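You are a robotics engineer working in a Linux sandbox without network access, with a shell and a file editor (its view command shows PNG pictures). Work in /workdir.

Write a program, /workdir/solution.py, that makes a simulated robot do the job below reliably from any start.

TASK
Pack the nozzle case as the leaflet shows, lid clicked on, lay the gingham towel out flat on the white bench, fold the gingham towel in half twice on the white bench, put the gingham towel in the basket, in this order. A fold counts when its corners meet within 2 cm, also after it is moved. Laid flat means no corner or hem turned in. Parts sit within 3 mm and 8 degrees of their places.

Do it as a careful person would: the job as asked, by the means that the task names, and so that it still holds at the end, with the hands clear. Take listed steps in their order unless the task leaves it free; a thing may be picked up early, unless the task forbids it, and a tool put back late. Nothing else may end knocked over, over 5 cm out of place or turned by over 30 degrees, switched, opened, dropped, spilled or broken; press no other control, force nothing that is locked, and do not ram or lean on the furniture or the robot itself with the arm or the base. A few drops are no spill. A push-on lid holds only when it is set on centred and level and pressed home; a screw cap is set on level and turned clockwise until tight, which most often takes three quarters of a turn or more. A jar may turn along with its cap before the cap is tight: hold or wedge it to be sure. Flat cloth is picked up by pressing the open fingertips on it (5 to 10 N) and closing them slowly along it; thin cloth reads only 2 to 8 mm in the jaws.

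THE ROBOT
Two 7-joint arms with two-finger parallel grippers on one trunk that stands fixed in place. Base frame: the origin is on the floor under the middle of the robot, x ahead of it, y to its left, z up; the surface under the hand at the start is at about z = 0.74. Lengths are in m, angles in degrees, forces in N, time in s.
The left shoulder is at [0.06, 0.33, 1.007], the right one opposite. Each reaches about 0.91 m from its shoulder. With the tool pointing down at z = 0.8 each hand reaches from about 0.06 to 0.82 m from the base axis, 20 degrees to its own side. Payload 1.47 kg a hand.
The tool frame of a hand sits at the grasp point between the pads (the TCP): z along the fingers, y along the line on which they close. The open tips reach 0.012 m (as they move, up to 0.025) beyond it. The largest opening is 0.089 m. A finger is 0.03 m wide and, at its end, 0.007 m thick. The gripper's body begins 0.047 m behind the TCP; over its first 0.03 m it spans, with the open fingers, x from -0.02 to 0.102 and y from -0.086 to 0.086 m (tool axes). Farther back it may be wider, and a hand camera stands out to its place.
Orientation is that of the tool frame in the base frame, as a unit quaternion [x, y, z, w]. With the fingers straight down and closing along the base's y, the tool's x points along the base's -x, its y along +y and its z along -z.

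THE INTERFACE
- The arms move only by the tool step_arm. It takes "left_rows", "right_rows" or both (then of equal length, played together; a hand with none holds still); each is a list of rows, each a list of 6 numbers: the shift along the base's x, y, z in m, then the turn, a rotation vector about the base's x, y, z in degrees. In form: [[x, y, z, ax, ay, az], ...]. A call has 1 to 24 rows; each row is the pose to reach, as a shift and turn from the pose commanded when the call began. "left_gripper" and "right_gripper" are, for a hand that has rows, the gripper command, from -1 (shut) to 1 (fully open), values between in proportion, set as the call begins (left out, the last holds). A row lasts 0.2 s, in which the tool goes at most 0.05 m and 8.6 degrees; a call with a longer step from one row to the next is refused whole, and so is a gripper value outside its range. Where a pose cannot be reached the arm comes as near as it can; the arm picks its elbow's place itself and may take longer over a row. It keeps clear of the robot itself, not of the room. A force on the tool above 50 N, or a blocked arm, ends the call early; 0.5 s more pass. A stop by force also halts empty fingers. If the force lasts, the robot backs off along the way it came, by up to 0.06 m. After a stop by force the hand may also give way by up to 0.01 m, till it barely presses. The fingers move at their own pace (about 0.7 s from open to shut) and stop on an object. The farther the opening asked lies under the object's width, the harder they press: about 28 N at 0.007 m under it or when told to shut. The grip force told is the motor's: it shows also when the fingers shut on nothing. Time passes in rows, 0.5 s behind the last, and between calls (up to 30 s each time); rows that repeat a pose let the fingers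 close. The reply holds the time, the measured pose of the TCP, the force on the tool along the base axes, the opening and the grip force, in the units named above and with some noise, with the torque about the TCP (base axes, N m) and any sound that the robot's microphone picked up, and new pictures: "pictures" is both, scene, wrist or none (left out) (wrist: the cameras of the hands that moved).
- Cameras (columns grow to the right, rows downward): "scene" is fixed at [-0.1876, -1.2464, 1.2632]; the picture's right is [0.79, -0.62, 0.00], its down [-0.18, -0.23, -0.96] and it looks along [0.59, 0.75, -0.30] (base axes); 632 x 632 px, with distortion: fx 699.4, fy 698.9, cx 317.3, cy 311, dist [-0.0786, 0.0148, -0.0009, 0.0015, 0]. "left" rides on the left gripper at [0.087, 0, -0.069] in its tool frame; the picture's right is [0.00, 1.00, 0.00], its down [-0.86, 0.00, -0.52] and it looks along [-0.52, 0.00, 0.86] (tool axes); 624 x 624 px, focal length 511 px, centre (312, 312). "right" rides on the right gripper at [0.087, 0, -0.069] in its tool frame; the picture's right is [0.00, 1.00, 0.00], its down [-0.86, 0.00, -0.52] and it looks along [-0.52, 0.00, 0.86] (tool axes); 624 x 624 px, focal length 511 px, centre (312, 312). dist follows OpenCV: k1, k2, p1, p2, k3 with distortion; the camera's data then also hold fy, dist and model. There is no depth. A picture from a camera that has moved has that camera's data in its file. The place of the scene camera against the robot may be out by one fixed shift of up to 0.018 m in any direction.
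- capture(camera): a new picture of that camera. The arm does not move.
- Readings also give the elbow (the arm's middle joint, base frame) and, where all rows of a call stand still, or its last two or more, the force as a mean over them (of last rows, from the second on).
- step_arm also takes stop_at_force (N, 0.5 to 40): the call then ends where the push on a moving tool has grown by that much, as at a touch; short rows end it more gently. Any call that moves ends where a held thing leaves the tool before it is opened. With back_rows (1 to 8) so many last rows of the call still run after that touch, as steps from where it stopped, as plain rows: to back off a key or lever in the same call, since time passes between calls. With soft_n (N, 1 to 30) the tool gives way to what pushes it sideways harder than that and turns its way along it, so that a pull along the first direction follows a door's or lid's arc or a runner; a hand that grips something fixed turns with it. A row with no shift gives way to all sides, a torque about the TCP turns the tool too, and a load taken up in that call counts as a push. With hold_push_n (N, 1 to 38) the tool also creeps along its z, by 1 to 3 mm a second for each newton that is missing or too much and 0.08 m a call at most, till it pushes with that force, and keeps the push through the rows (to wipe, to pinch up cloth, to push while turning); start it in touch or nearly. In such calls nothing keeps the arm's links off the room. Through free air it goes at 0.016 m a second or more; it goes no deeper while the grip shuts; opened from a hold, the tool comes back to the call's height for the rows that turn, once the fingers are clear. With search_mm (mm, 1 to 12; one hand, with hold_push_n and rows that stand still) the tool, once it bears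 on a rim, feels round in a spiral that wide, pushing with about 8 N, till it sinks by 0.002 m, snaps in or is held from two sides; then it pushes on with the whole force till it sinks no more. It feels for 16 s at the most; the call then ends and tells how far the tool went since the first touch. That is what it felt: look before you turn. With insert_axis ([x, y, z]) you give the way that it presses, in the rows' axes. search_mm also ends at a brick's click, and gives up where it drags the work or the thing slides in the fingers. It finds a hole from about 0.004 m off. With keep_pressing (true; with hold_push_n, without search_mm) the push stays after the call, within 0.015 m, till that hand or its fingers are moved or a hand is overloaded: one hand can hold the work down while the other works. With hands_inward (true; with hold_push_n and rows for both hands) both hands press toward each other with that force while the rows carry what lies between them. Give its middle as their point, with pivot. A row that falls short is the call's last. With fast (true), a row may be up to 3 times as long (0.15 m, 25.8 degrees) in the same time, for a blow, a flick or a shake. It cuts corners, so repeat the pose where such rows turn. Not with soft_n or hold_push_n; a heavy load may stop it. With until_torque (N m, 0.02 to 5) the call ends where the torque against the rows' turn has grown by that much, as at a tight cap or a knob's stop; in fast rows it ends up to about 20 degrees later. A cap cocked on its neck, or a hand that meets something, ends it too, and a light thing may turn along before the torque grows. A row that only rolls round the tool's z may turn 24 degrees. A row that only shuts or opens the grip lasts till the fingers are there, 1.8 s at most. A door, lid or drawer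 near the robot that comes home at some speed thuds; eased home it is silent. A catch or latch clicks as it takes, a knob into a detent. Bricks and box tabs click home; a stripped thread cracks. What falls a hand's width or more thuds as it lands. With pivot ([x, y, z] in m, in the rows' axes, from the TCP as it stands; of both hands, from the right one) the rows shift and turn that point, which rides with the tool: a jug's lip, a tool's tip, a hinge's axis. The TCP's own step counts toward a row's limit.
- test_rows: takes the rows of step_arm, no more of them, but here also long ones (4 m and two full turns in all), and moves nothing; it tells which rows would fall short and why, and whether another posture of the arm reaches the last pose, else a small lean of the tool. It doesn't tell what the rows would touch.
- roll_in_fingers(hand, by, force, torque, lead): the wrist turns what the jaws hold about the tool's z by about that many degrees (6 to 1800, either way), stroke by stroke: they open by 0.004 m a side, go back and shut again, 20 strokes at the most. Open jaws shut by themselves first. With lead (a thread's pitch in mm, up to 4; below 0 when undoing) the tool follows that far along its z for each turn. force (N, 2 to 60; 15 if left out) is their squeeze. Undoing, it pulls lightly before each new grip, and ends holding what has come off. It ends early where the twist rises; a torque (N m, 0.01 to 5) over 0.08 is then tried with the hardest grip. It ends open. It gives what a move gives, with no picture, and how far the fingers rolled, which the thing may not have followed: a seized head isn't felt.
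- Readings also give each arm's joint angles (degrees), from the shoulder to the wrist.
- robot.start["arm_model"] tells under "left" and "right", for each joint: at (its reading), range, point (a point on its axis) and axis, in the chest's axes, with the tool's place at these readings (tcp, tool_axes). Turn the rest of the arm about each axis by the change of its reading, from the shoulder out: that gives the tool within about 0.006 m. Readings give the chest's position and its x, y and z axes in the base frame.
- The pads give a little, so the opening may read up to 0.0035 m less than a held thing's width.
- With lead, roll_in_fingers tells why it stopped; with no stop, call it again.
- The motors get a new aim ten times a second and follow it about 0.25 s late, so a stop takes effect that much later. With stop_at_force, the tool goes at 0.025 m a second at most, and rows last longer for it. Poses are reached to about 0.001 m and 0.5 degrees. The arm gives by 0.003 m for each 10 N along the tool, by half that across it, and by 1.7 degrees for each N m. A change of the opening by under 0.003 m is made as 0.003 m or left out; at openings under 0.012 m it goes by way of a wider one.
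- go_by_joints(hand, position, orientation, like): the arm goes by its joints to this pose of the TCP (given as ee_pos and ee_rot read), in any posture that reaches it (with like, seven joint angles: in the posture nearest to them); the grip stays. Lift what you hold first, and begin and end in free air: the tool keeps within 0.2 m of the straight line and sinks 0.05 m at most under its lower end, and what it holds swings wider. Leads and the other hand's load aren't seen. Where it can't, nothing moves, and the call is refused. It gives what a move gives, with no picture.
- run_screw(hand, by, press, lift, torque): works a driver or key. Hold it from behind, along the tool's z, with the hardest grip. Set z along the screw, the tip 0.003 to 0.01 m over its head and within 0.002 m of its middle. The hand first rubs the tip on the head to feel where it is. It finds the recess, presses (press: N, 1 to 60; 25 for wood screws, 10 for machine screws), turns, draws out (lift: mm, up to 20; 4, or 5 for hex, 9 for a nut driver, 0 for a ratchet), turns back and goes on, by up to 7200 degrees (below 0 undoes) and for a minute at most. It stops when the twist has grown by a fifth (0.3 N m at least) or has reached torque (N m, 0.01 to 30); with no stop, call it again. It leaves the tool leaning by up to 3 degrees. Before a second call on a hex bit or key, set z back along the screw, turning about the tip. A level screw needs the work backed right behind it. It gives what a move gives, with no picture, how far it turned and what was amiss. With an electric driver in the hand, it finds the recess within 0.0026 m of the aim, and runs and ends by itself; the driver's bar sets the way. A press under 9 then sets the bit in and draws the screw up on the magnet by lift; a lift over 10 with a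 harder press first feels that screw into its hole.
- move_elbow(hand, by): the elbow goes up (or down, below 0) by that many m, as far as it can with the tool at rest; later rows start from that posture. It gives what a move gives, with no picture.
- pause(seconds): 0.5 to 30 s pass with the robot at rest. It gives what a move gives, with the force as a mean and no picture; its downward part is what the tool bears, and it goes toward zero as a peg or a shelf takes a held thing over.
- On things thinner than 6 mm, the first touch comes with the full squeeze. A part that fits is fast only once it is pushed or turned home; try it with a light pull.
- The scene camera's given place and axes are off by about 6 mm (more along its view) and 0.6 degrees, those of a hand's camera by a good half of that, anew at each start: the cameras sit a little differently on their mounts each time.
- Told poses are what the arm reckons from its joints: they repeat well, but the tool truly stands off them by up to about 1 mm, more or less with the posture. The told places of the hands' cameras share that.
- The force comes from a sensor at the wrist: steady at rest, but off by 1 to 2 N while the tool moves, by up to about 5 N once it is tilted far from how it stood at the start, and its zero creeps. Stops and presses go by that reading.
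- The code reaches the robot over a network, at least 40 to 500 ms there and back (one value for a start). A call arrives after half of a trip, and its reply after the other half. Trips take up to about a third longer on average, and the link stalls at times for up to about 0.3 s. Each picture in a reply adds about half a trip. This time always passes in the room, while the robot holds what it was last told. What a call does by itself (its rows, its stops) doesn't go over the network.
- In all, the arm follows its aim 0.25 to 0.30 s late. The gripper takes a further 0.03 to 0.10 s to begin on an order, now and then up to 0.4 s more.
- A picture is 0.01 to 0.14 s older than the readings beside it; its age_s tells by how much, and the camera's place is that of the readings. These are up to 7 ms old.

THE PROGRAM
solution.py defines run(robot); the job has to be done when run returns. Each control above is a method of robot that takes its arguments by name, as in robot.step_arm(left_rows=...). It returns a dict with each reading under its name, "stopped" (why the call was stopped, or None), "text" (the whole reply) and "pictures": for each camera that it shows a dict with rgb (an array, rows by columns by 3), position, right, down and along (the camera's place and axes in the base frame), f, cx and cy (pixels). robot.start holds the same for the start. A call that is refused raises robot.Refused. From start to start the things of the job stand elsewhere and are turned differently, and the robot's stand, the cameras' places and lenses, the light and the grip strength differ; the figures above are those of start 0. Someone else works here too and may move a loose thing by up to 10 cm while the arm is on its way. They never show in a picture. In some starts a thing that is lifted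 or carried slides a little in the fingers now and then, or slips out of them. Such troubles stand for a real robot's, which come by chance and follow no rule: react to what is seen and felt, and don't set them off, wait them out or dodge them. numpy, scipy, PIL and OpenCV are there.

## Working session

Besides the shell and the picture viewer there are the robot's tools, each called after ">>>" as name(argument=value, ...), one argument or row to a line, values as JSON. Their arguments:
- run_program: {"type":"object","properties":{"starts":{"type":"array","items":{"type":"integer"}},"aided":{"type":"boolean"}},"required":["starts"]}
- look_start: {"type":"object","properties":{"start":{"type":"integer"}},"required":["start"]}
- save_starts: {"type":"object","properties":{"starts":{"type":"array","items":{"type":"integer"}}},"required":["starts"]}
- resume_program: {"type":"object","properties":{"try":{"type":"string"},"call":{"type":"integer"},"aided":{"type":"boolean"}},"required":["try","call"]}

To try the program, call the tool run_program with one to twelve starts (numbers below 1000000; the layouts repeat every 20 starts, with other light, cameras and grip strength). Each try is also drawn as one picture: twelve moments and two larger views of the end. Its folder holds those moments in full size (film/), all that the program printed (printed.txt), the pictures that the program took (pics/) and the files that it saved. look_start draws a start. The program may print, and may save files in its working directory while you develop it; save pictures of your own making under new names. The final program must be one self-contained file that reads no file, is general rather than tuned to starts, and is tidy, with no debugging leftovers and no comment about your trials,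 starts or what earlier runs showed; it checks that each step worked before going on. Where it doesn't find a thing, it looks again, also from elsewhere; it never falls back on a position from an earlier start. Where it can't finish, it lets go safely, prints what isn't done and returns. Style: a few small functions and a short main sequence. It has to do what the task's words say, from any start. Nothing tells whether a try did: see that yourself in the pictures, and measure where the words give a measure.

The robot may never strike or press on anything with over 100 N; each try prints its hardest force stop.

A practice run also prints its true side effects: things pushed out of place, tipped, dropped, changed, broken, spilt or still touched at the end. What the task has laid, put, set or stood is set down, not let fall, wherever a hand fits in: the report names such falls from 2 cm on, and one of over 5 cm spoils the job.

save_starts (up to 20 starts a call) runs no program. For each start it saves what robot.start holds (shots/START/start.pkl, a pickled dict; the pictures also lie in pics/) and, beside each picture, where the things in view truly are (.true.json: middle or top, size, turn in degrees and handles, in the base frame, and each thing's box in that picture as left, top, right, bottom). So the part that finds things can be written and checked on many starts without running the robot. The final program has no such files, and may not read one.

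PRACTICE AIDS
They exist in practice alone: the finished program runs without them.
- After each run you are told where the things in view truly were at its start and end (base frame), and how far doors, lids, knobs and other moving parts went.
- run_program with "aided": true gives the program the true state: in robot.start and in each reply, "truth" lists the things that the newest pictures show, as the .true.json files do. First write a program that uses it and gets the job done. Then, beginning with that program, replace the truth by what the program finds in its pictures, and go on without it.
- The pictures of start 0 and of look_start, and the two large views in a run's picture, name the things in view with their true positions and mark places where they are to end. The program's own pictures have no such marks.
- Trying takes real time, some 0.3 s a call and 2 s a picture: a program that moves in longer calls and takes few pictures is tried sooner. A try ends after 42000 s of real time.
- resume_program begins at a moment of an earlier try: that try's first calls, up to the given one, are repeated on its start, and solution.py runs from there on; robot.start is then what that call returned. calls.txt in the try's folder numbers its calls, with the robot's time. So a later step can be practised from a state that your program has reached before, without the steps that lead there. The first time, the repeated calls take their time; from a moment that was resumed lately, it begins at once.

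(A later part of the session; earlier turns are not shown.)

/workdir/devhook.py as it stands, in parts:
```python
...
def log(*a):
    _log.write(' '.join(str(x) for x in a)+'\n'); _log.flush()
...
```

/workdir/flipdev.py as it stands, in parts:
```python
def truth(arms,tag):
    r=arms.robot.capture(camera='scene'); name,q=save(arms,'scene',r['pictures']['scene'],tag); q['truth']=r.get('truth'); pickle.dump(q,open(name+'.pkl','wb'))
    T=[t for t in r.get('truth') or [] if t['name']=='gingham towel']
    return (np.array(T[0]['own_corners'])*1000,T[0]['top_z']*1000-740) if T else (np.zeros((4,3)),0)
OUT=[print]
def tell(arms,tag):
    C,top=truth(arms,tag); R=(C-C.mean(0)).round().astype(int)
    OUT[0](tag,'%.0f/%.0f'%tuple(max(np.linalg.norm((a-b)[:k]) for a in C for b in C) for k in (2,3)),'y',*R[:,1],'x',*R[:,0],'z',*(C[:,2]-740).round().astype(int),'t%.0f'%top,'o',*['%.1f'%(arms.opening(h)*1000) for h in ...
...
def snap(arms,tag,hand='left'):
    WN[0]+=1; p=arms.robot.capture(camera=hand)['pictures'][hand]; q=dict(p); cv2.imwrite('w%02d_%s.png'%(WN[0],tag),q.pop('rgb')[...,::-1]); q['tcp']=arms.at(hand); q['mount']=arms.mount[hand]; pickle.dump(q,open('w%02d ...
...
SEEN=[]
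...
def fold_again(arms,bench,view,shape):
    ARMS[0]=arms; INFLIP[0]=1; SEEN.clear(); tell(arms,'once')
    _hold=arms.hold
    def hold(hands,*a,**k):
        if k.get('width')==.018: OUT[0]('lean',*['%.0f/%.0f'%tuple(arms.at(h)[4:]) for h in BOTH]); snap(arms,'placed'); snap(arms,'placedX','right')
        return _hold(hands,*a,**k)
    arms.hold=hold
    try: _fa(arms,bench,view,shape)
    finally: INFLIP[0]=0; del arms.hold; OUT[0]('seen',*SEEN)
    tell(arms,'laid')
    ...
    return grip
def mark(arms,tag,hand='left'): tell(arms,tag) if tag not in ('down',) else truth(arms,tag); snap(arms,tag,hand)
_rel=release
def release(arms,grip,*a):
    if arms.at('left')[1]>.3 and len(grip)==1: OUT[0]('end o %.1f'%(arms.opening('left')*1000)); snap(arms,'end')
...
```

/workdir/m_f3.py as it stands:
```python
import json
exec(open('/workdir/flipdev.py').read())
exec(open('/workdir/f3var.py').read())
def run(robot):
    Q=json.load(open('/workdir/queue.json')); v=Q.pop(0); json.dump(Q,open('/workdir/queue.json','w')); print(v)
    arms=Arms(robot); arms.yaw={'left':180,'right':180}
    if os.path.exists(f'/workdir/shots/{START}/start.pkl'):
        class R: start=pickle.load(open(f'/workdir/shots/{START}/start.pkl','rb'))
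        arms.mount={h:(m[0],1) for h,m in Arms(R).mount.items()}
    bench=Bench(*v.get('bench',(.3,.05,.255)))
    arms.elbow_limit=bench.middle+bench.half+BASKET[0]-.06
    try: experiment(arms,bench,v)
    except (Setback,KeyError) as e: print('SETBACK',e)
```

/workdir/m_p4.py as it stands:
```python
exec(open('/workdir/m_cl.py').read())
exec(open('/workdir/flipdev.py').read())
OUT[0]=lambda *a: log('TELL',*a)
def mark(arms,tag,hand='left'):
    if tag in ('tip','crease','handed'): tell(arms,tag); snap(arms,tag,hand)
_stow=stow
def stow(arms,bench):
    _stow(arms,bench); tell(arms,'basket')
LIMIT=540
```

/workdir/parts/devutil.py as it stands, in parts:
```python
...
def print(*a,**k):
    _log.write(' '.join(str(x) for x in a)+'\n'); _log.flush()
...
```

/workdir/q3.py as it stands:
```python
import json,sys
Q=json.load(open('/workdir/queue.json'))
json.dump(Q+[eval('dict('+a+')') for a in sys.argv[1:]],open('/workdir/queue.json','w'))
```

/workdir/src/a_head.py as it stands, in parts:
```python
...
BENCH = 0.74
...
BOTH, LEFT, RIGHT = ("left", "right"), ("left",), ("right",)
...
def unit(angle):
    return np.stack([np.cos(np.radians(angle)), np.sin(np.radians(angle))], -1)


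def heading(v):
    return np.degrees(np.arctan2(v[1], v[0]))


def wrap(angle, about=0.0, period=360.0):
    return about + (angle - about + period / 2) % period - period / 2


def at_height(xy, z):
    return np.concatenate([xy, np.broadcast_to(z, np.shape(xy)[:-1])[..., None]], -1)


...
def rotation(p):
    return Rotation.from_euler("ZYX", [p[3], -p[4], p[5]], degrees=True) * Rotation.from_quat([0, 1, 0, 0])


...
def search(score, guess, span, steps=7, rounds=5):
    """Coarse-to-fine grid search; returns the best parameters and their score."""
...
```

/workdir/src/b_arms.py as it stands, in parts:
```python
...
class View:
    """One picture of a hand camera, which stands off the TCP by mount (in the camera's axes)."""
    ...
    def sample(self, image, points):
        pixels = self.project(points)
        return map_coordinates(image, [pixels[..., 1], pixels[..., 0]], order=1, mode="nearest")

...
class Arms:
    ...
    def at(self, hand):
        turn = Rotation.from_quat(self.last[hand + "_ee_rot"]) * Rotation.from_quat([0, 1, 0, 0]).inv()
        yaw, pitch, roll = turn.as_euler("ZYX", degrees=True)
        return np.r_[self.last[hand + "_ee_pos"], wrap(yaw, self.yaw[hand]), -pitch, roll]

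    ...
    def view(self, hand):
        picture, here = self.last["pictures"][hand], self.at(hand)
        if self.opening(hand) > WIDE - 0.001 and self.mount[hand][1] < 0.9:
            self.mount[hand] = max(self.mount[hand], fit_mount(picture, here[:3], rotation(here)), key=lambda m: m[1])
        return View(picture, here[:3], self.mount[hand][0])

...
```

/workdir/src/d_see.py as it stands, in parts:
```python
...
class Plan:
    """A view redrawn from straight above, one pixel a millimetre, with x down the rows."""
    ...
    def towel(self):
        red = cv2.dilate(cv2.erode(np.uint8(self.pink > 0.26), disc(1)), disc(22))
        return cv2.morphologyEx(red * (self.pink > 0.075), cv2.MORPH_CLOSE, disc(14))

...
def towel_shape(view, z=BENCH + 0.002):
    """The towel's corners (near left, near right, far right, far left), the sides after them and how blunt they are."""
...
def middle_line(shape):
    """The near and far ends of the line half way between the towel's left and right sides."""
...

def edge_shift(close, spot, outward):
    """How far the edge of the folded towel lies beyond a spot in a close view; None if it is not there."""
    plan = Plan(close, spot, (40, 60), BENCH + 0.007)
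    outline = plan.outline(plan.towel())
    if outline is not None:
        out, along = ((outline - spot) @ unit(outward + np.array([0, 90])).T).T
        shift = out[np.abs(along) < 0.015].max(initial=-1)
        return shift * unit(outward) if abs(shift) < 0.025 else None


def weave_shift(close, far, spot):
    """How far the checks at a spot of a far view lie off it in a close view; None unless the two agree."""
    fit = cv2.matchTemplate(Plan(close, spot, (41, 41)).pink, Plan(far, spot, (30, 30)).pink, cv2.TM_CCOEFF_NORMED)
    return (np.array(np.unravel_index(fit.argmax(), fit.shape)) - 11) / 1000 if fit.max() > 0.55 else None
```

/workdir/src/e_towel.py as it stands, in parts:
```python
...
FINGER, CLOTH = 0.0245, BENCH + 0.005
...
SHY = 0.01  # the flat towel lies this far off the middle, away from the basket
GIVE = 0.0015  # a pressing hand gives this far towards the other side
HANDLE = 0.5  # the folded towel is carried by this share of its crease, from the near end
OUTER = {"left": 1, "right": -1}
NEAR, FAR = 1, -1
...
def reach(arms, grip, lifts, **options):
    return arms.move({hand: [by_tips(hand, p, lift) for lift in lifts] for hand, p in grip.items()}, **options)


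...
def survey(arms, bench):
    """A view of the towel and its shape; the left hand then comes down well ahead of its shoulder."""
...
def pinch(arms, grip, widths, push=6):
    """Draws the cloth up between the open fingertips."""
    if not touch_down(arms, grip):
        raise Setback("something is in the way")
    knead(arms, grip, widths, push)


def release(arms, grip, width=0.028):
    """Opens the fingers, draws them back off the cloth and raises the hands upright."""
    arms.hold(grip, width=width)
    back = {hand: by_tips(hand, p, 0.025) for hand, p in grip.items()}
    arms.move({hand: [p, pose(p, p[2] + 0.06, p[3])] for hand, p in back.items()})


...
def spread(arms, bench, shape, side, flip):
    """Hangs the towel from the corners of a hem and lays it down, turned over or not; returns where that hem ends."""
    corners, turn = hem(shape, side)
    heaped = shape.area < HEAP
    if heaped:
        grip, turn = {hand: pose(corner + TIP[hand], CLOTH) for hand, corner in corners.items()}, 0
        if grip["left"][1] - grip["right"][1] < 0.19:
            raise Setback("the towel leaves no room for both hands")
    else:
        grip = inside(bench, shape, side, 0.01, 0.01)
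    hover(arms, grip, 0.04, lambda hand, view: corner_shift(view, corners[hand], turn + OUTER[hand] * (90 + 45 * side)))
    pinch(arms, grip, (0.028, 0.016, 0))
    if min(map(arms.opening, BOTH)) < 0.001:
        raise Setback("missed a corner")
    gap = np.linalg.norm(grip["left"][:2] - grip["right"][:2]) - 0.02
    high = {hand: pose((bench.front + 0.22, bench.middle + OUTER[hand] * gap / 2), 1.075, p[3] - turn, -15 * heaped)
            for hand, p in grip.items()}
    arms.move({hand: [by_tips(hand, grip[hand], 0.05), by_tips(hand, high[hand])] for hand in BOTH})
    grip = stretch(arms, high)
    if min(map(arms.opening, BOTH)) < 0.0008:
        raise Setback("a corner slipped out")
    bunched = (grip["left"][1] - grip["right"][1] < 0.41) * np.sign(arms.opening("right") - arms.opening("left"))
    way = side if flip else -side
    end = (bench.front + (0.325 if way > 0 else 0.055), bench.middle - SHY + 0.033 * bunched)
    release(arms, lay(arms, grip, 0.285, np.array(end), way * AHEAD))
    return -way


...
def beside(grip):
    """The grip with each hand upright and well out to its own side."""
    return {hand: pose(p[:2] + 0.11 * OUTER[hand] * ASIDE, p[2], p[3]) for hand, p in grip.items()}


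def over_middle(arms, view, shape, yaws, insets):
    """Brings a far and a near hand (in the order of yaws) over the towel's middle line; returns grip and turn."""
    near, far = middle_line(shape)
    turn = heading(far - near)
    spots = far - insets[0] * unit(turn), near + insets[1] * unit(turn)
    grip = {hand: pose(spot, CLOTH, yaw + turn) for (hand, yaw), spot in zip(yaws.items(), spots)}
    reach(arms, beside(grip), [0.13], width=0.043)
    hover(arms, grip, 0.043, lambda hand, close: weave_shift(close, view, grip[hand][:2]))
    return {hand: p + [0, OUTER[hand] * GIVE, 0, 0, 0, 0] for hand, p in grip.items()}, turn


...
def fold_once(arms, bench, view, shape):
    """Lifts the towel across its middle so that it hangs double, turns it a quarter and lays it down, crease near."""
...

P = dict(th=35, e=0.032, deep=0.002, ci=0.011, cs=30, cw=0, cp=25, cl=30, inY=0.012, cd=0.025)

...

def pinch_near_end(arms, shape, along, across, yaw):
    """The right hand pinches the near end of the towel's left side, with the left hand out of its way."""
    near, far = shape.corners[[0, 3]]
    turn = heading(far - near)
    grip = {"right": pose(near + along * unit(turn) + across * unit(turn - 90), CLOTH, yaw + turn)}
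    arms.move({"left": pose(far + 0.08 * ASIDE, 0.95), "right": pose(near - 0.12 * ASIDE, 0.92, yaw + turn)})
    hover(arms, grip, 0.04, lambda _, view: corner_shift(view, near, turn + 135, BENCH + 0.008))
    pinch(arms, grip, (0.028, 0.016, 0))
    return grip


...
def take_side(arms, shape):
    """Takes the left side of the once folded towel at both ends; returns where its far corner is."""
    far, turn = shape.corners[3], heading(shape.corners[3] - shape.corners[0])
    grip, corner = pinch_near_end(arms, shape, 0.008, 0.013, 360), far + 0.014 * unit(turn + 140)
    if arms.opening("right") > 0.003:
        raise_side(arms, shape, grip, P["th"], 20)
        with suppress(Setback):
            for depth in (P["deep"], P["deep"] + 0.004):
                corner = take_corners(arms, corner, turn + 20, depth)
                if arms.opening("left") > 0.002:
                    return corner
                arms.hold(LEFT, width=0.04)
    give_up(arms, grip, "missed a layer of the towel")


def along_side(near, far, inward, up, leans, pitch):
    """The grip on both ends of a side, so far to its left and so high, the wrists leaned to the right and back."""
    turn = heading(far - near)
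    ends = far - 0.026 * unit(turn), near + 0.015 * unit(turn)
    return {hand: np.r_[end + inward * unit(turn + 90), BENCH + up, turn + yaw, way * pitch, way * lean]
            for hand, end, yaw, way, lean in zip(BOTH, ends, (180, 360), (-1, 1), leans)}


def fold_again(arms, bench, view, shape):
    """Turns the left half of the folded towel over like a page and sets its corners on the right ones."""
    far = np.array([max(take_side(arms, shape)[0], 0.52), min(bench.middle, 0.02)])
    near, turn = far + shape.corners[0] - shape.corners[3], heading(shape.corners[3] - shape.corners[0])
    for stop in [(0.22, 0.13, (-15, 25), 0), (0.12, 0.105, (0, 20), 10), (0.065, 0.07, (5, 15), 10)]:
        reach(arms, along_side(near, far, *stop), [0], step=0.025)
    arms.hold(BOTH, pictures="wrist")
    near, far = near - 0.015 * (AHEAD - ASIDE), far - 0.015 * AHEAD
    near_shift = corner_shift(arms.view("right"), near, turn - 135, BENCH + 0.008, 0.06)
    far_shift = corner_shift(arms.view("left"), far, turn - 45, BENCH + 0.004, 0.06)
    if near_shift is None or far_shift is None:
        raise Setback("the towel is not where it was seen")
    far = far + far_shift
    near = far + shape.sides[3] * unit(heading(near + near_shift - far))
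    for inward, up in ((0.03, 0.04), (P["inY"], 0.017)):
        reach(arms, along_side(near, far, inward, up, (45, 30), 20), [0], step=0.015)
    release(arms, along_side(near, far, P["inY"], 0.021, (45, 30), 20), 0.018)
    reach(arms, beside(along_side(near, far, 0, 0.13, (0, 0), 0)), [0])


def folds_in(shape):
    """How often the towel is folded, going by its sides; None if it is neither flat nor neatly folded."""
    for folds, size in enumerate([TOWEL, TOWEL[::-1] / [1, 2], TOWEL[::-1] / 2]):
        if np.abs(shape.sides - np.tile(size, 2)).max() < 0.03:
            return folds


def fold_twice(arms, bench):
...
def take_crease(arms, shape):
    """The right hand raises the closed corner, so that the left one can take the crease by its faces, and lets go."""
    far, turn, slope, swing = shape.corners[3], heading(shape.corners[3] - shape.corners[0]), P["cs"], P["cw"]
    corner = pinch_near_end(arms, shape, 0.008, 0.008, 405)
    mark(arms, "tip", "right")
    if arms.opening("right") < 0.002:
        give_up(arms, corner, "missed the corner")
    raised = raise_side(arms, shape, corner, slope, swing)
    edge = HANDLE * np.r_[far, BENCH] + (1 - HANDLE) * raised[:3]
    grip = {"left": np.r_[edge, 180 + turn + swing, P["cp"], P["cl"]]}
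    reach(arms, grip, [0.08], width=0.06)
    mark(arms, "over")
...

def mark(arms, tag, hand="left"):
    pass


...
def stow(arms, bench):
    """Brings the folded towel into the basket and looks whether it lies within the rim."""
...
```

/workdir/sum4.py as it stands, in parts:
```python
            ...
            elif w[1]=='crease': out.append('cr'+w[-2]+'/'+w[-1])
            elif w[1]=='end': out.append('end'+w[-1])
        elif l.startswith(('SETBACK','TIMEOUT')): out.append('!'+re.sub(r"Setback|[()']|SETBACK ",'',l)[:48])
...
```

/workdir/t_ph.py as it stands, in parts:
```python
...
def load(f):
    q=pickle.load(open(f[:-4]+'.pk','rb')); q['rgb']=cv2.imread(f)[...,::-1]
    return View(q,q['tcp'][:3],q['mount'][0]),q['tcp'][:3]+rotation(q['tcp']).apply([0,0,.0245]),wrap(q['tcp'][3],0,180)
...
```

View /workdir/v/b.png

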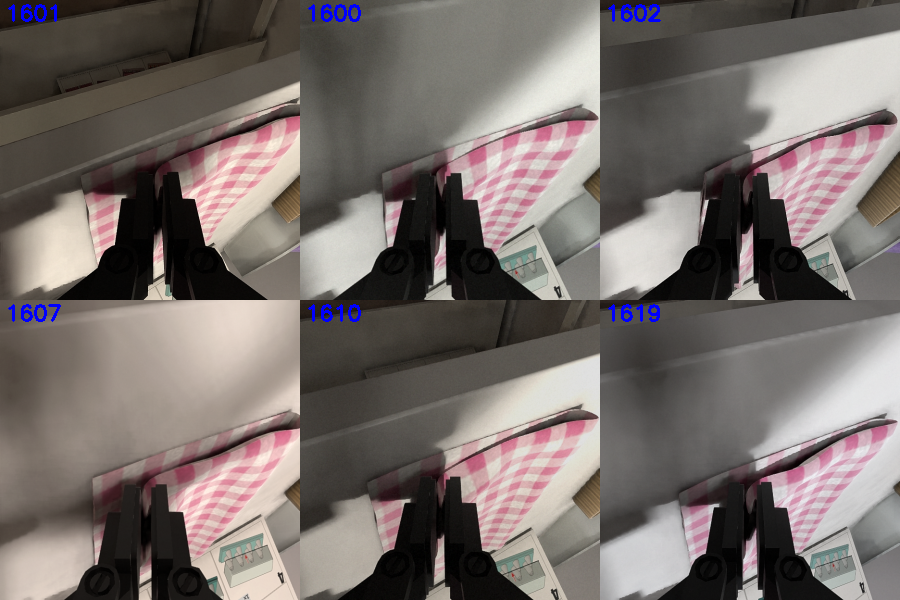

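```bash
cd /workdir && cat callof.py; cat m_cl.py; cat devhook.py; cat m_log.py | head -60; cut -c1-150 runs/090_start1606/log.txt | head -50; sed -n 1,5p runs/090_start1606/calls.txt
```

```text
import sys,glob
# callof.py RUNDIR pic... : the call that took that picture
N=sorted({int(f.split('/')[-1].split('_')[0]) for f in glob.glob(f'runs/{sys.argv[1]}/pics/*.png')}); C=[l.split() for l in open(f'runs/{sys.argv[1]}/calls.txt')]
for p in sys.argv[2:]:
    c=int(p)-N.index(int(p)); print(sys.argv[1],p,'->',c,' '.join(' '.join(x) for x in C[c-2:c+2]))
exec(open('/workdir/m_log.py').read())
V={}
class Timeout(BaseException): pass
_play2=Arms.play
def play2(self,*a,**k):
    if self.last['time_s']>LIMIT: raise Timeout()
    return _play2(self,*a,**k)
Arms.play=play2
_run=run
LIMIT=560
def pack_nozzles(arms): return None
def close_lid(arms,case): arms.move({'right':pose((0.45,-0.33),0.9,150)})
def run(robot):
    try: _run(robot)
    except Timeout: log('TIMEOUT'); print('timeout')
import pickle, os, time, builtins
np.set_printoptions(precision=4, suppress=True, linewidth=200)
START=int(os.getcwd().split('start')[-1].split('_')[0]) if 'start' in os.getcwd() else -1
T0=time.time(); _log=open('log.txt','a'); _n=[0]; TRUTH={}
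def log(*a):
    _log.write(' '.join(str(x) for x in a)+'\n'); _log.flush()
def short(x):
    if isinstance(x,(Arms,View)): return ''
    if hasattr(x,'_fields') and hasattr(x,'name'): return x.name
    if isinstance(x,(tuple,list)): return '('+' '.join(short(y) for y in x)+')'
    if isinstance(x,dict): return '{'+' '.join(k[0]+':'+short(y) for k,y in x.items())+'}'
    if isinstance(x,np.ndarray) and x.size>16: return 'arr'
    if isinstance(x,float): return '%.4f'%x
    if callable(x): return ''
    return str(x).replace('\n','')
def trace(*names):
    for name in names:
        def wrapf(f,name=name):
            def g(*a,**k):
                try: r=f(*a,**k)
                except Exception as e: log('  !',name,short(a),'RAISED',repr(e)[:200]); raise
                log('  >',name,short(a)[:150],'=',short(r)[:300]); return r
            return g
        globals()[name]=wrapf(globals()[name])
_look=Arms.look
def save(self,cam,p,tag):
    _n[0]+=1; name=f'{_n[0]:03d}_{cam}_{tag}'; q=dict(p); rgb=q.pop('rgb'); cv2.imwrite(name+'.png',rgb[...,::-1])
    q['last']={k:x for k,x in self.last.items() if k not in('pictures','truth','text','arm_model')}; q['mount']=self.mount.get(cam); return name,q
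def look(self,hand):
    import sys
    v=_look(self,hand); fr=sys._getframe(1)
    name,q=save(self,hand,self.last['pictures'][hand],fr.f_code.co_name.replace('<','').replace('>','')); q['truth']=self.last.get('truth'); pickle.dump(q,open(name+'.pkl','wb'))
    log('LOOK',name,'t=',self.last['time_s'],'real=%.0f'%(time.time()-T0),'mountq %.2f'%self.mount[hand][1]); logtruth(q['truth'])
    return v
Arms.look=look
def scene(self,tag):
    r=self.robot.capture(camera='scene'); name,q=save(self,'scene',r['pictures']['scene'],tag); q['truth']=r.get('truth'); pickle.dump(q,open(name+'.pkl','wb')); log('SCENE',name); logtruth(q['truth'])
def logtruth(T):
    for t in T or []:
        if t['name']=='gingham towel':
            s=str(t['own_corners'])+' top %s open %s'%(t['top_z'],t['lies_open'])
            if TRUTH.get('towel')!=s: TRUTH['towel']=s; log('     TRUE towel',s)
        elif 'nozzle' in t['name'] and 'leaflet' not in t['name']:
            key=(t['name'],)+tuple(np.round(np.array(t['centre'])/0.004).astype(int))
            if key not in TRUTH: TRUTH[key]=1; log('     TRUE',t['name'],t['centre'],t['yaw'],'tilt',t['tilt'],t['foot_top_z'])
_play=Arms.play
def play(self,rows,width=None,**o):
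    try: return _play(self,rows,width,**o)
    finally:
        l=self.last
        if 'pictures' not in o: log('   ',l['time_s'],*[f"{h[0]}{np.round(self.at(h),4).tolist()[:3]}y{self.at(h)[3]:.0f} F{l[h+'_contact_force']} o{l[h+'_opening']*1000:.1f} e{np.round(l[h+'_elbow'],2).tolist()}" for h in rows],'' if width is None else 'w%.3f'%width,o or '',('STOP '+l['stopped'][:110]) if l['stopped'] else '',*[x for x in l['text'].split('\n') if x.startswith('heard') or 'leant' in x])
Arms.play=play
trace('free_bench','find_basket','weave_shift','corner_shift','edge_shift','touch_down')
TAG=['start']; STAGE=['']
_survey=survey
def survey(arms,bench):
    view,s=_survey(arms,bench)
    log('STATE',TAG[0],np.round(s.sides*1000).astype(int).tolist(),np.round(s.blunt*1000).astype(int).tolist(),'%.3f'%s.area); return view,s
def after(name,tag=None,state=None):
    f=globals()[name]
    def g(arms,*a,**k):
        if state: TAG[0]=state(*a)
        try: r=f(arms,*a,**k)
        except Setback as e: log('MISS',name,e); TAG[0]+='miss'; raise
        if name=='stretch': log('GAP %.0f'%((r['left'][1]-r['right'][1])*1000))
        if tag and STAGE[0]: scene(arms,tag+STAGE[0])
        return r
    globals()[name]=g
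after('pinch','pinched'); after('lay','laid'); after('stretch'); after('take_crease','pinched')
after('spread',state=lambda b,s,side,flip:f'spread{"nf"[int(flip)]}{side}'); after('iron',state=lambda *a:'wiped'); after('knead_corner',state=lambda s,i,inset,*a:'flat' if inset<.03 else 'tease%d'%i)
after('fold_once',state=lambda *a:'fold1'); after('fold_again',state=lambda *a:'fold2'); after('centre')
_carry=carry
def carry(arms,grip,stops,**o):
    r=_carry(arms,grip,stops,**o)
    if STAGE[0] and (o.get('rest') or STAGE[0]=='3'): scene(arms,'hang'+STAGE[0])
    return r

def stage(name,tag):
    f=globals()[name]
    def g(arms,*a,**k):
        STAGE[0]=tag; log('STEP',name,arms.last['time_s'])
        try: return f(arms,*a,**k)
        except Exception as e: log('SETBACK',name,repr(e)[:150]); raise
    globals()[name]=g
for n,t in (('pack_nozzles',''),('close_lid',''),('flatten',''),('fold_once','1'),('fold_again','2'),('stow','3'),('stand_down',''),('put_down','')): stage(n,t)
trace('find_box','pick_nozzle','held_foot','set_nozzle','empty_pegs','pick_lid','press_lid','align_lid')
_to_basket=to_basket
def to_basket(arms,*a):
    log('   w0.000 hold_push  o%.1f'%(arms.opening('left')*1000)); log('SCENE x_pinched3'); _to_basket(arms,*a)
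_lies_in=lies_in
def lies_in(s,b):
    r=_lies_in(s,b)
    if r: log('STATE basket',np.round(s.sides*1000).astype(int).tolist())
    return r
    5.6 r[0.4853, -0.3163, 0.9213]y197 F[0.0, -0.2, 0.2] o88.8 e[0.09, -0.39, 1.3]   
    7.6 r[0.4493, -0.3298, 0.8999]y150 F[-0.4, 0.2, -0.4] o88.8 e[0.06, -0.4, 1.3]   
    9.2 l[0.4234, 0.1387, 1.0904]y34 F[0.3, 0.1, 0.4] o88.8 e[0.06, 0.34, 1.3] r[0.4441, -0.3453, 0.9036]y156 F[-0.4, -0.3, 0.2] o88.8 e[0.05, -0.42, 
    10.9 l[0.4107, 0.118, 1.1143]y66 F[-0.1, 0.5, -0.3] o88.8 e[0.05, 0.35, 1.3] r[0.4386, -0.3598, 0.9069]y161 F[-0.1, -0.1, -0.5] o88.8 e[0.04, -0.4
    12.5 l[0.3994, 0.0985, 1.138]y100 F[-0.4, 0.2, -0.2] o88.8 e[0.01, 0.36, 1.3] r[0.4328, -0.3736, 0.9117]y167 F[-0.2, -0.4, 0.1] o88.8 e[0.03, -0.4
    14.1 l[0.3875, 0.0775, 1.1626]y134 F[-0.4, -0.1, -0.4] o88.8 e[-0.03, 0.36, 1.29] r[0.4276, -0.3891, 0.9147]y172 F[-0.4, 0.1, 0.4] o88.8 e[0.02, -
    15.6 l[0.3753, 0.0575, 1.1862]y166 F[-0.1, -0.4, -0.2] o88.8 e[-0.06, 0.33, 1.28] r[0.4227, -0.4048, 0.9189]y178 F[0.0, -0.1, -0.5] o88.8 e[0.02, 
    16.6 l[0.3718, 0.0512, 1.1963]y181 F[-0.3, 0.0, -0.3] o88.8 e[-0.06, 0.32, 1.28] r[0.4195, -0.4098, 0.919]y180 F[0.2, -0.4, 0.1] o88.8 e[0.01, -0.
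LOOK 001_left_overview t= 22.1 real=21 mountq 0.89
     TRUE nozzle case [0.503, -0.208, 0.76] -94.0 tilt 0 [0.744, 0.777]
     TRUE large piping nozzle [0.423, -0.138, 0.764] -94.0 tilt 0 [0.744, 0.784]
     TRUE large piping nozzle [0.355, -0.177, 0.764] -94.0 tilt 0 [0.744, 0.784]
     TRUE large piping nozzle [0.417, -0.224, 0.764] -94.0 tilt 0 [0.744, 0.784]
     TRUE large piping nozzle [0.35, -0.263, 0.764] -94.0 tilt 0 [0.744, 0.784]
     TRUE small piping nozzle [0.358, -0.134, 0.759] -94.0 tilt 0 [0.744, 0.775]
     TRUE small piping nozzle [0.42, -0.181, 0.759] -94.0 tilt 0 [0.744, 0.775]
     TRUE small piping nozzle [0.352, -0.22, 0.759] -94.0 tilt 0 [0.744, 0.775]
     TRUE small piping nozzle [0.415, -0.267, 0.759] -94.0 tilt 0 [0.744, 0.775]
     TRUE nozzle case lid [0.588, -0.213, 0.769] -94.0 tilt 0 [0.744, 0.795]
     TRUE towel [[0.441, 0.147, 0.741], [0.523, 0.0, 0.745], [0.374, 0.018, 0.741], [0.417, 0.293, 0.761]] top 0.811 open 0.21
  > free_bench () = (0.2507 0.1404 0.2370)
    23.6 l[0.3692, 0.1404, 1.1998]y180 F[0.1, -0.2, -0.4] o88.8 e[-0.03, 0.42, 1.28] r[0.4, -0.3189, 0.9201]y180 F[0.3, -0.5, 0.1] o88.8 e[-0.0, -0.32
LOOK 002_left_overview t= 24.3 real=25 mountq 0.89
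  > free_bench () = (0.2499 0.1742 0.2700)
    25.3 l[0.394, 0.1745, 1.2031]y180 F[-0.2, 0.3, 0.2] o88.8 e[-0.02, 0.41, 1.28] r[0.4005, -0.286, 0.9202]y180 F[0.0, -0.4, -0.5] o88.8 e[-0.0, -0.3
LOOK 003_left_overview t= 26.1 real=28 mountq 0.89
  > free_bench () = (0.2509 0.1760 0.2690)
STEP flatten 26.1
    27.1 l[0.3953, 0.1758, 1.2031]y180 F[-0.3, 0.4, 0.1] o88.8 e[-0.02, 0.41, 1.28] r[0.3996, -0.2837, 0.9203]y180 F[-0.4, -0.5, 0.0] o88.8 e[-0.0, -0
LOOK 004_left_overview t= 27.9 real=30 mountq 0.89
    30.2 l[0.4506, 0.3268, 0.9505]y180 F[-0.1, 0.2, -0.1] o88.8 e[0.04, 0.39, 1.3]   
STATE start [279, 155, 315, 30] [11, 15, 8, 18] 0.213
    33.4 l[0.4185, 0.2884, 0.8492]y180 F[0.0, 0.1, -0.1] o40.0 e[0.06, 0.34, 1.31] r[0.3831, 0.0335, 0.8482]y180 F[-0.1, 0.1, -0.2] o40.4 e[0.16, -0.2
  > corner_shift ( [0.4193 0.3013] 135) = [-0.0063 -0.0014]
  > corner_shift ( [0.3803 0.0253] -135) = [-0.0011 -0.0026]
    35.2 l[0.4119, 0.2864, 0.8163]y180 F[-0.5, 0.1, 0.1] o40.0 e[0.08, 0.33, 1.3] r[0.3817, 0.0306, 0.8174]y180 F[-0.3, -0.3, 0.3] o40.4 e[0.18, -0.26
    37.8 l[0.4118, 0.287, 0.7698]y180 F[-0.2, 0.0, 0.2] o40.0 e[0.13, 0.32, 1.3] r[0.3826, 0.0306, 0.7693]y180 F[0.0, 0.0, -0.1] o40.4 e[0.2, -0.25, 1
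  > touch_down ( {l:[  0.4119   0.2869   0.745  180.       0.       0.    ] r:[  0.3821   0.0307   0.745  180.       0.       0.    ]}) = True
    39.0 l[0.4115, 0.2871, 0.7643]y180 F[-2.3, 0.9, 5.3] o40.4 e[0.13, 0.32, 1.3] r[0.383, 0.0323, 0.766]y180 F[-0.8, -0.3, 5.7] o40.8 e[0.2, -0.25, 1
    40.9 l[0.4124, 0.2865, 0.7654]y180 F[-0.6, 0.4, 4.6] o27.6 e[0.13, 0.32, 1.3] r[0.3837, 0.0331, 0.767]y180 F[0.0, 1.5, 5.9] o28.4 e[0.2, -0.25, 1.
    42.6 l[0.4123, 0.2868, 0.7656]y181 F[-0.4, 1.2, 5.5] o16.0 e[0.13, 0.32, 1.3] r[0.3838, 0.0329, 0.7674]y180 F[-0.4, 0.2, 6.6] o14.8 e[0.2, -0.25, 
    48.4 l[0.4115, 0.287, 0.7649]y180 F[-0.5, -0.1, 3.4] o1.6 e[0.13, 0.32, 1.3] r[0.3839, 0.0322, 0.7675]y180 F[-0.5, -0.8, 6.6] o4.8 e[0.2, -0.25, 1
    50.8 l[0.4646, 0.2951, 1.0974]y180 F[-0.4, 0.3, -0.4] o1.6 e[-0.02, 0.35, 1.29] r[0.4633, 0.0556, 1.0943]y180 F[0.4, -0.1, -0.8] o2.4 e[0.13, -0.2
    52.0 l[0.4644, 0.2953, 1.0969]y180 F[-0.3, 0.1, -0.4] o1.6 e[-0.02, 0.35, 1.29] r[0.463, 0.0559, 1.0948]y180 F[0.2, 0.0, 0.0] o2.4 e[0.13, -0.27, 
    55.8 l[0.4648, 0.3653, 1.0978]y180 F[-0.4, -2.1, -0.6] o1.6 e[-0.02, 0.36, 1.29] r[0.4634, -0.0138, 1.0981]y180 F[-0.1, 2.5, -0.3] o2.4 e[0.08, -0
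    56.9 l[0.4648, 0.3647, 1.0977]y180 F[-0.5, -2.2, -0.5] o1.6 e[-0.02, 0.36, 1.29] r[0.4644, -0.0141, 1.0969]y180 F[0.1, 2.5, -0.5] o2.4 e[0.08, -0.
    57.7 l[0.4639, 0.3627, 1.099]y180 F[-0.3, -0.4, -0.4] o1.6 e[-0.02, 0.36, 1.29] r[0.4648, -0.0106, 1.0992]y180 F[0.0, -0.1, -0.2] o2.4 e[0.09, -0.
    58.9 l[0.4646, 0.362, 1.0989]y180 F[-0.3, -0.1, -0.4] o1.6 e[-0.02, 0.36, 1.29] r[0.4648, -0.01, 1.0991]y180 F[0.0, -0.2, -0.4] o2.4 e[0.09, -0.3,
GAP 371
    61.3 l[0.2295, 0.3899, 1.0777]y180 F[-0.4, -0.3, -0.4] o1.6 e[-0.09, 0.36, 1.26] r[0.2142, 0.0131, 1.0789]y180 F[0.0, 0.3, -0.2] o2.4 e[-0.06, -0.
1 5.6 s step_arm
2 7.6 s step_arm
3 9.2 s step_arm
4 10.9 s step_arm
5 12.5 s step_arm
```

```bash
cd /workdir && cat > t_call.py <<'E'
import sys,glob,re
# t_call.py RUN [starts]: call numbers at which the steps began, and the bench
for d in sorted(glob.glob(f'runs/{sys.argv[1]}_*')):
    if len(sys.argv)>2 and d[-2:] not in sys.argv[2:]: continue
    C=[l.split() for l in open(d+'/calls.txt')]; L=open(d+'/log.txt').read().split('\n'); out=[]
    for l in L:
        if l.startswith('STEP') and l.split()[1] not in('pack_nozzles',):
            t=float(l.split()[2]); out.append(l.split()[1]+'@'+[c[0] for c in C if abs(float(c[1])-t)<.06][0])
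    b=[l for l in L if 'free_bench' in l][-1].split('=')[1].strip(' ()').split()
    print(d[5:],*out,'bench=(%s)'%','.join(x[:-1] for x in b))
E
python3 t_call.py 090; python3 t_call.py 087 14 06; python3 t_f1.py 090 06 14 01 04 02 2>&1 | cut -c1-200; cat t_f1.py
```

```text
090_start1600 flatten@12 fold_once@107 fold_again@130 stow@173 bench=(0.247,0.065,0.278)
090_start1601 flatten@10 fold_once@93 fold_again@115 stow@158 bench=(0.297,0.051,0.284)
090_start1602 flatten@10 fold_once@119 fold_again@146 stow@194 bench=(0.298,0.003,0.252)
090_start1603 flatten@15 fold_once@197 fold_again@225 stow@274 bench=(0.245,-0.000,0.284)
090_start1604 flatten@15 fold_once@117 fold_again@145 stow@194 bench=(0.249,-0.055,0.277)
090_start1606 flatten@15 fold_once@98 fold_again@122 put_down@158 fold_again@164 stow@207 bench=(0.250,0.176,0.269)
090_start1607 flatten@15 fold_once@111 fold_again@134 stow@176 bench=(0.247,0.119,0.248)
090_start1610 flatten@11 fold_once@122 fold_again@150 stow@198 bench=(0.298,0.067,0.244)
090_start1613 flatten@15 fold_once@130 fold_again@160 stow@209 bench=(0.197,-0.017,0.262)
090_start1614 flatten@13 fold_once@93 fold_again@115 put_down@133 fold_again@139 stow@181 bench=(0.394,0.094,0.274)
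090_start1615 flatten@15 fold_once@101 fold_again@124 stow@167 bench=(0.244,0.095,0.272)
090_start1619 flatten@16 fold_once@128 fold_again@152 stow@195 bench=(0.248,0.101,0.281)
087_start1506 flatten@11 fold_once@90 fold_again@113 stow@155 stow@193 bench=(0.247,0.174,0.268)
087_start1514 flatten@10 fold_once@143 fold_again@166 stow@209 bench=(0.395,0.094,0.274)
1601 overview  x [-144. -166.  148.  164.] y [ 245. -224. -247.  227.] z [1. 1. 1. 3.] 
1601 pinched1  x [-146. -164.  151.  165.] y [ 228. -208. -229.  211.] z [1. 1. 1. 4.] L-R [-258.   15.    0.] o 2.7 2.5
1601 hang1     x [22. 20.  4. 33.] y [ 153.  154. -155. -155.] z [28. 28. 25. 32.] L-R [  3. 258.   1.] o 2.5 2.5
1601 laid1     x [246. 237. 238. 239.] y [ 153.  155. -162. -158.] z [9. 9. 2. 6.] L-R [  6. 259.  -0.] o 2.5 2.5
1601 overview  x [ 6. -3. -2. -0.] y [ 156.  158. -159. -155.] z [9. 9. 2. 6.] 
1601 once      x [ 6. -3. -2. -0.] y [ 156.  158. -159. -155.] z [9. 9. 2. 6.] L-R [ 81. 610.  30.] o 88.7 88.7
1602 overview  x [-148. -162.  152.  160.] y [ 244. -230. -245.  231.] z [1. 2. 1. 3.] 
1602 pinched1  x [-151. -159.  156.  161.] y [ 225. -216. -227.  214.] z [1. 1. 1. 3.] L-R [-258.   10.    0.] o 7.3 2.4
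1602 hang1     x [25. 21.  2. 34.] y [ 152.  149. -159. -156.] z [30. 22. 24. 32.] L-R [  4. 257.   0.] o 2.4 2.4
1602 laid1     x [246. 241. 237. 240.] y [ 154.  151. -165. -159.] z [ 2.  1.  8. 11.] L-R [  3. 258.  -1.] o 2.4 2.4
1602 overview  x [ 5.  0. -4. -1.] y [ 159.  156. -160. -154.] z [ 2.  1.  8. 11.] 
1602 once      x [ 5.  0. -4. -1.] y [ 159.  156. -160. -154.] z [ 2.  1.  8. 11.] L-R [ 80. 610.  29.] o 88.8 88.8
1604 overview  x [-148. -164.  150.  162.] y [ 244. -230. -243.  228.] z [ 1. 11.  1.  4.] 
1604 pinched1  x [-151. -159.  155.  161.] y [ 224. -216. -225.  213.] z [ 1. 11.  1.  5.] L-R [-261.   10.    0.] o 2.4 2.4
1604 hang1     x [ 29.  -4. -17.  25.] y [ 148.  139. -158. -163.] z [29. 26. 33. 36.] L-R [  2. 258.  -1.] o 2.4 2.4
1604 laid1     x [243. 238. 236. 240.] y [ 155.  152. -163. -159.] z [5. 1. 7. 8.] L-R [  2. 259.  -0.] o 2.4 2.4
1604 overview  x [ 4. -1. -3.  1.] y [ 158.  156. -159. -155.] z [5. 1. 7. 8.] 
1604 once      x [ 4. -1. -3.  1.] y [ 158.  156. -159. -155.] z [5. 1. 7. 8.] L-R [ 50. 610.  30.] o 88.8 88.8
1606 overview  x [-155. -159.  155.  158.] y [ 242. -234. -240.  234.] z [1. 1. 1. 2.] 
1606 pinched1  x [-153. -160.  155.  160.] y [ 224. -218. -226.  215.] z [1. 1. 1. 2.] L-R [260.  -4.   1.] o 2.4 2.4
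1606 hang1     x [-2. 33. 32.  5.] y [-147. -145.  165.  154.] z [24. 33. 37. 25.] L-R [ -2. 258.  -0.] o 2.4 2.4
1606 laid1     x [242. 244. 238. 237.] y [-155. -147.  168.  160.] z [1. 6. 7. 1.] L-R [ -3. 260.   0.] o 2.4 2.4
1606 overview  x [ 2.  4. -2. -4.] y [-162. -154.  162.  154.] z [1. 6. 7. 1.] 
1606 once      x [ 2.  4. -2. -4.] y [-162. -154.  162.  154.] z [1. 6. 7. 1.] L-R [ 51. 610.  30.] o 88.8 88.8
1614 overview  x [-153. -159.  155.  158.] y [ 241. -230. -242.  232.] z [1. 1. 1. 6.] 
1614 pinched1  x [-152. -159.  157.  162.] y [ 226. -212. -225.  215.] z [1. 1. 1. 7.] L-R [263.  -5.   1.] o 2.7 2.5
1614 hang1     x [37. 47. 42. 21.] y [-152. -148.  164.  156.] z [21. 36. 33. 22.] L-R [ -3. 261.   1.] o 2.7 2.5
1614 laid1     x [241. 241. 239. 239.] y [-159. -148.  166.  157.] z [ 2.  2. 10.  1.] L-R [ -3. 263.  -0.] o 2.7 2.5
1614 overview  x [ 1.  1. -1. -1.] y [-163. -152.  162.  153.] z [ 1.  2. 10.  1.] 
1614 once      x [ 1.  1. -1. -1.] y [-163. -152.  162.  153.] z [ 1.  2. 10.  1.] L-R [ 79. 610.  30.] o 88.5 88.7
import glob,pickle,sys,numpy as np
# t_f1.py RUN starts: corners through fold 1, relative to the middle between the hands
for d in sorted(glob.glob(f'runs/{sys.argv[1]}_*')):
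    if d[-2:] not in sys.argv[2:]: continue
    F=sorted(glob.glob(d+'/[0-9]*.pkl')); k=[i for i,f in enumerate(F) if f.endswith('pinched1.pkl')][0]
    for f in F[k-1:k+5]:
        p=pickle.load(open(f,'rb')); T=[t for t in p['truth'] or [] if t['name']=='gingham towel']
        if not T: continue
        l=p['last']; L,R=np.array(l['left_ee_pos'])*1000,np.array(l['right_ee_pos'])*1000; C=np.array(T[0]['own_corners'])*1000
        o=C.mean(0) if 'overview' in f or 'once' in f else (L+R)/2
        print(d[-4:],f.split('_')[-1][:-4].ljust(9),'x',(C-o)[:,0].round(),'y',(C-o)[:,1].round(),'z',C[:,2]-740,'' if 'overview' in f else 'L-R %s o %.1f %.1f'%((L-R).round(),l['left_opening']*1000,l['right_opening']*1000))
```

```bash
cd /workdir && cp -r src src_bak_090 && python3 - <<'E'
import re
s=open('src/d_see.py').read()
a=s.index('def edge_shift'); b=s.index('def weave_shift')
s=s[:a]+s[b:]
s=s.rstrip('\n')+'''


def red_stripe(view, start, turn, z, period):
    """Where the first red stripe lies to the right of a line through start, as a share of the pattern's period."""
    out = np.arange(0.002, 0.05, 0.0005)
    points = start + out[:, None, None] * unit(turn - 90) + np.linspace(-0.015, 0.015, 31)[:, None] * unit(turn)
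    red = view.sample(np.log(view.rgb[..., 0] + 10) - np.log(view.rgb[..., 1] + 10), at_height(points, z)).mean(1)

    def score(tries):
        return np.corrcoef(red, np.cos(2 * np.pi * (out / tries[:, :1] - tries[:, 1:])))[0, 1:]
    return search(score, np.array([period, 0]), np.array([0.2 * period, 0.5]), steps=15, rounds=3)[0][1]


def stripe_at_crest(view, tips, turn):
    """The same for the crest of the loop that a half turned over makes, left of the fingertips; None if not seen."""
    plan, axes = Plan(view, tips + 0.07 * unit(turn + 90), (70, 110), BENCH + 0.025), unit(turn + np.array([0, 90]))
    outline = plan.outline(plan.towel())
    along, left = np.zeros((2, 0)) if outline is None else axes @ (outline - tips).T
    crest = (left > 0.05) & (np.abs(along + 0.005) < 0.015)
    if crest.sum() > 20:
        slope, offset = np.polyfit(along[crest] + 0.005, left[crest], 1)
        return red_stripe(view, tips + [-0.005, offset] @ axes, turn + np.degrees(slope), BENCH + 0.025, 0.038)


'''
open('src/d_see.py','w').write(s)
s=open('src/e_towel.py').read()
s=s.replace('GIVE = 0.0015  # a pressing hand gives this far towards the other side\n','SKEW = 0.0025  # the first crease is set askew by this, which shares out what the inner layers gain in the second\n')
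s=s.replace('''    return {hand: p + [0, OUTER[hand] * GIVE, 0, 0, 0, 0] for hand, p in grip.items()}, turn''','''    return {hand: p + [0, end * P["skew"], 0, 0, 0, 0] for (hand, p), end in zip(grip.items(), (FAR, NEAR))}, turn''')
s=s.replace('P = dict(th=35, e=0.032, deep=0.002, ci=0.011, cs=30, cw=0, cp=25, cl=30, inY=0.012, cd=0.025)','P = dict(skew=0.0025, th=35, e=0.032, deep=0.0, cs=30, cw=0, cp=25, cl=30, inX=0.012, inY=0.028, cd=0.025, thr=-0.1, xp=10)')
old=s[s.index('    for inward, up in ((0.03, 0.04)'):s.index('def folds_in')]
new='''    reach(arms, along_side(near, far, 0.04, 0.04, (45, 30), 20), [0], step=0.015)
    grip = draw_even(arms, along_side(near, far, P["inX"], 0.017, (45, 30), 20), view, shape)
    release(arms, {hand: p + [0, 0, 0.004, 0, 0, 0] for hand, p in grip.items()}, 0.018)
    reach(arms, beside(along_side(near, far, 0, 0.13, (0, 0), 0)), [0])


def draw_even(arms, grip, view, shape):
    """Draws the far corners out bit by bit till the stripe that marks the towel's middle has rolled up the crease."""
    near, far = middle_line(shape)
    stripe = np.sign(red_stripe(view, (near + far) / 2, heading(far - near), BENCH + 0.004, 0.024)) / 4
    turn = grip["left"][3] - 180
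    grip["left"][:2] += (P["inY"] - P["inX"]) * unit(turn + 90)
    for _ in range(7):
        reach(arms, grip, [0], step=0.015, pictures="wrist")
        seen = stripe_at_crest(arms.view("left"), grip["left"][:2], turn)
        ahead = None if seen is None else wrap(seen + stripe + 0.25, period=1)
        mark(arms, "pull", "left", stripe, ahead)
        if ahead is None or ahead > P["thr"]:
            break
        grip["left"][:2] -= 0.004 * unit(turn + 90)
    return grip


'''
s=s.replace(old,new)
s=s.replace('def mark(arms, tag, hand="left"):','def mark(arms, tag, hand="left", *a):')
s=s.replace('''def pinch_near_end(arms, shape, along, across, yaw):''','''def pinch_near_end(arms, shape, along, across, yaw, push):''')
s=s.replace('''    pinch(arms, grip, (0.028, 0.016, 0))
    return grip''','''    pinch(arms, grip, (0.028, 0.016, 0), push)
    return grip''')
s=s.replace('pinch_near_end(arms, shape, 0.008, 0.013, 360)','pinch_near_end(arms, shape, 0.008, 0.013, 360, P["xp"])').replace('pinch_near_end(arms, shape, 0.008, 0.008, 405)','pinch_near_end(arms, shape, 0.008, 0.008, 405, 6)')
open('src/e_towel.py','w').write(s)
s=open('m_log.py').read().replace("'edge_shift',",""); open('m_log.py','w').write(s)
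E
cat > t_red.py <<'E'
import cv2,glob,numpy as np,pickle,sys,re
exec(''.join(open(f'/workdir/src/{n}.py').read() for n in ('a_head','b_arms','d_see')))
for run in sys.argv[1].split(','):
  for d in sorted(glob.glob(f'runs/{run}_*')):
    F=sorted(glob.glob(d+'/[0-9]*.pkl')); K=[i for i,f in enumerate(F) if f.endswith('_once.pkl')]; W=sorted(glob.glob(d+'/w*_placed.png'))
    if not K or not W: continue
    f=F[K[-1]-1]; p=pickle.load(open(f,'rb')); p['rgb']=cv2.imread(f[:-4]+'.png')[...,::-1]; v=View(p,np.array(p['last']['left_ee_pos']),p['mount'][0])
    near,far=middle_line(towel_shape(v)); r=red_stripe(v,(near+far)/2,heading(far-near),BENCH+.004,.024)
    f=W[-1]; q=pickle.load(open(f[:-4]+'.pk','rb')); q['rgb']=cv2.imread(f)[...,::-1]
    c=stripe_at_crest(View(q,q['tcp'][:3],q['mount'][0]),(q['tcp'][:3]+rotation(q['tcp']).apply([0,0,.0245]))[:2],q['tcp'][3]-180)
    L=[l for l in open(d+'/log.txt') if l.startswith('TELL laid')][-1].split(); y=np.array(L[4:8],float)
    print(d[-4:],'red %.2f crest %.2f ahead %.2f'%(r,c,wrap(c+np.sign(r)/4+.25,period=1)),'m',y[:2].mean()-y[2:].mean())
E
python3 t_red.py 087,090
```

```text
1502 red 0.24 crest 0.34 ahead -0.16 m -10.0
1504 red 0.22 crest -0.16 ahead 0.34 m 5.5
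1506 red 0.21 crest 0.30 ahead -0.20 m -8.5
1510 red 0.24 crest 0.45 ahead -0.05 m -14.0
1511 red 0.27 crest 0.28 ahead -0.22 m -10.5
1512 red 0.22 crest 0.26 ahead -0.24 m -0.5
1514 red -0.43 crest 0.45 ahead 0.45 m 5.5
1516 red 0.23 crest 0.03 ahead -0.47 m 1.5
1517 red 0.24 crest 0.16 ahead -0.34 m -3.5
1518 red 0.22 crest 0.30 ahead -0.20 m -2.5
1600 red 0.29 crest 0.33 ahead -0.17 m -9.5
1601 red 0.28 crest 0.02 ahead -0.48 m 2.5
1602 red 0.24 crest 0.45 ahead -0.05 m -6.0
1603 red 0.26 crest 0.40 ahead -0.10 m -8.5
1604 red 0.23 crest -0.07 ahead 0.43 m -2.0
1606 red 0.52 crest -0.36 ahead 0.14 m 11.0
1607 red 0.24 crest 0.24 ahead -0.26 m -2.0
1610 red 0.23 crest 0.05 ahead -0.45 m 4.0
1613 red 0.23 crest 0.31 ahead -0.19 m -8.0
1614 red -0.44 crest 0.53 ahead -0.47 m 11.5
1615 red 0.25 crest 0.41 ahead -0.09 m -11.0
1619 red 0.24 crest 0.02 ahead -0.48 m 2.5
```

```bash
cd /workdir && python3 - <<'E'
s=open('src/e_towel.py').read()
s=s.replace('''    stripe = np.sign(red_stripe(view, (near + far) / 2, heading(far - near), BENCH + 0.004, 0.024)) / 4''','''    stripe = red_stripe(view, 0.85 * near + 0.15 * far, heading(far - near), BENCH + 0.008, 0.024)''')
s=s.replace('wrap(seen + stripe + 0.25, period=1)','wrap(seen + stripe - 0.26, period=1)').replace('thr=-0.1,','thr=-0.17,')
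open('src/e_towel.py','w').write(s)
s=open('t_red.py').read()
s=s.replace('(near+far)/2,heading(far-near),BENCH+.004','.85*near+.15*far,heading(far-near),BENCH+.008').replace('wrap(c+np.sign(r)/4+.25,period=1)','wrap(c+r-.26,period=1)')
open('t_red.py','w').write(s)
s=open('flipdev.py').read()
s=s.replace("def mark(arms,tag,hand='left'): tell","""def pulled(arms,stripe,ahead):
    C,top=truth(arms,'pull'); snap(arms,'pull'); p=arms.at('left'); tip=(p[:3]+rotation(p).apply([0,0,FINGER]))*1000; b=C[np.argsort(C[:,2])[:2]].mean(0)
    PULL.append('%s@%.0f/%.0f'%('None' if ahead is None else '%.2f'%ahead,tip[1],b[1])); PULL[0]='s%.2f'%stripe
PULL=['']
def mark(arms,tag,hand='left',*a):
    if tag=='pull': return pulled(arms,*a)
    if tag in ('tip','crease','handed'): tell(arms,tag) if tag=='crease' else truth(arms,tag); snap(arms,tag,hand)
def mark0(arms,tag,hand='left'): tell""")
s=s.replace("OUT[0]('seen',*SEEN)","OUT[0]('seen',*SEEN); OUT[0]('pull',*PULL); del PULL[1:]")
s=s.replace("OUT[0]('lean',*['%.0f/%.0f'%tuple(arms.at(h)[4:]) for h in BOTH]); ","")
open('flipdev.py','w').write(s)
s=open('m_p4.py').read()
s=s.replace("""def mark(arms,tag,hand='left'):
    if tag in ('tip','crease','handed'): tell(arms,tag); snap(arms,tag,hand)
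""","")
open('m_p4.py','w').write(s)
s=open('sum4.py').read()
s=s.replace("            elif w[1]=='end'","            elif w[1]=='pull': out.append('pull['+' '.join(x.split('@')[0].replace('0.','.') for x in w[3:])+']')\n            elif w[1]=='end'")
open('sum4.py','w').write(s)
E
python3 t_red.py 087,090 | tr '\n' ';' | sed 's/ crest [-0-9.]*//g'
cp f3var.py f3var_rel.py; cat > f3var.py <<'E'
def experiment(arms,bench,v):
    P.update(v.get('P',{}))
    arms.yaw={h:float(wrap(arms.at(h)[3],180)) for h in BOTH}
    if v.get('only')==1:
        fold_once(arms,bench,*survey(arms,bench)); tell(arms,'once'); return
    fold_twice(arms,bench)
    if v.get('stow',1): stow(arms,bench); tell(arms,'basket')
E
python3 build.py m_f3.py; echo '[]' > queue.json; python3 q3.py "bench=(0.250,0.176,0.269)" "bench=(0.247,0.065,0.278)" "bench=(0.394,0.094,0.274)" "bench=(0.244,0.095,0.272)"; ls shots | head -3
```

```text
1502 red 0.24 ahead 0.32 m -10.0;1504 red 0.22 ahead -0.20 m 5.5;1506 red 0.19 ahead 0.23 m -8.5;1510 red 0.25 ahead 0.44 m -14.0;1511 red 0.25 ahead 0.27 m -10.5;1512 red 0.22 ahead 0.22 m -0.5;1514 red -0.39 ahead -0.20 m 5.5;1516 red 0.22 ahead -0.01 m 1.5;1517 red 0.25 ahead 0.15 m -3.5;1518 red 0.14 ahead 0.18 m -2.5;1600 red 0.28 ahead 0.35 m -9.5;1601 red 0.26 ahead 0.02 m 2.5;1602 red 0.23 ahead 0.43 m -6.0;1603 red 0.25 ahead 0.39 m -8.5;1604 red 0.22 ahead -0.11 m -2.0;1606 red -0.48 ahead -0.10 m 11.0;1607 red 0.21 ahead 0.20 m -2.0;1610 red 0.24 ahead 0.04 m 4.0;1613 red 0.24 ahead 0.29 m -8.0;1614 red -0.43 ahead -0.16 m 11.5;1615 red 0.26 ahead 0.40 m -11.0;1619 red 0.24 ahead 0.00 m 2.5;1268 lines
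0
1
10
```

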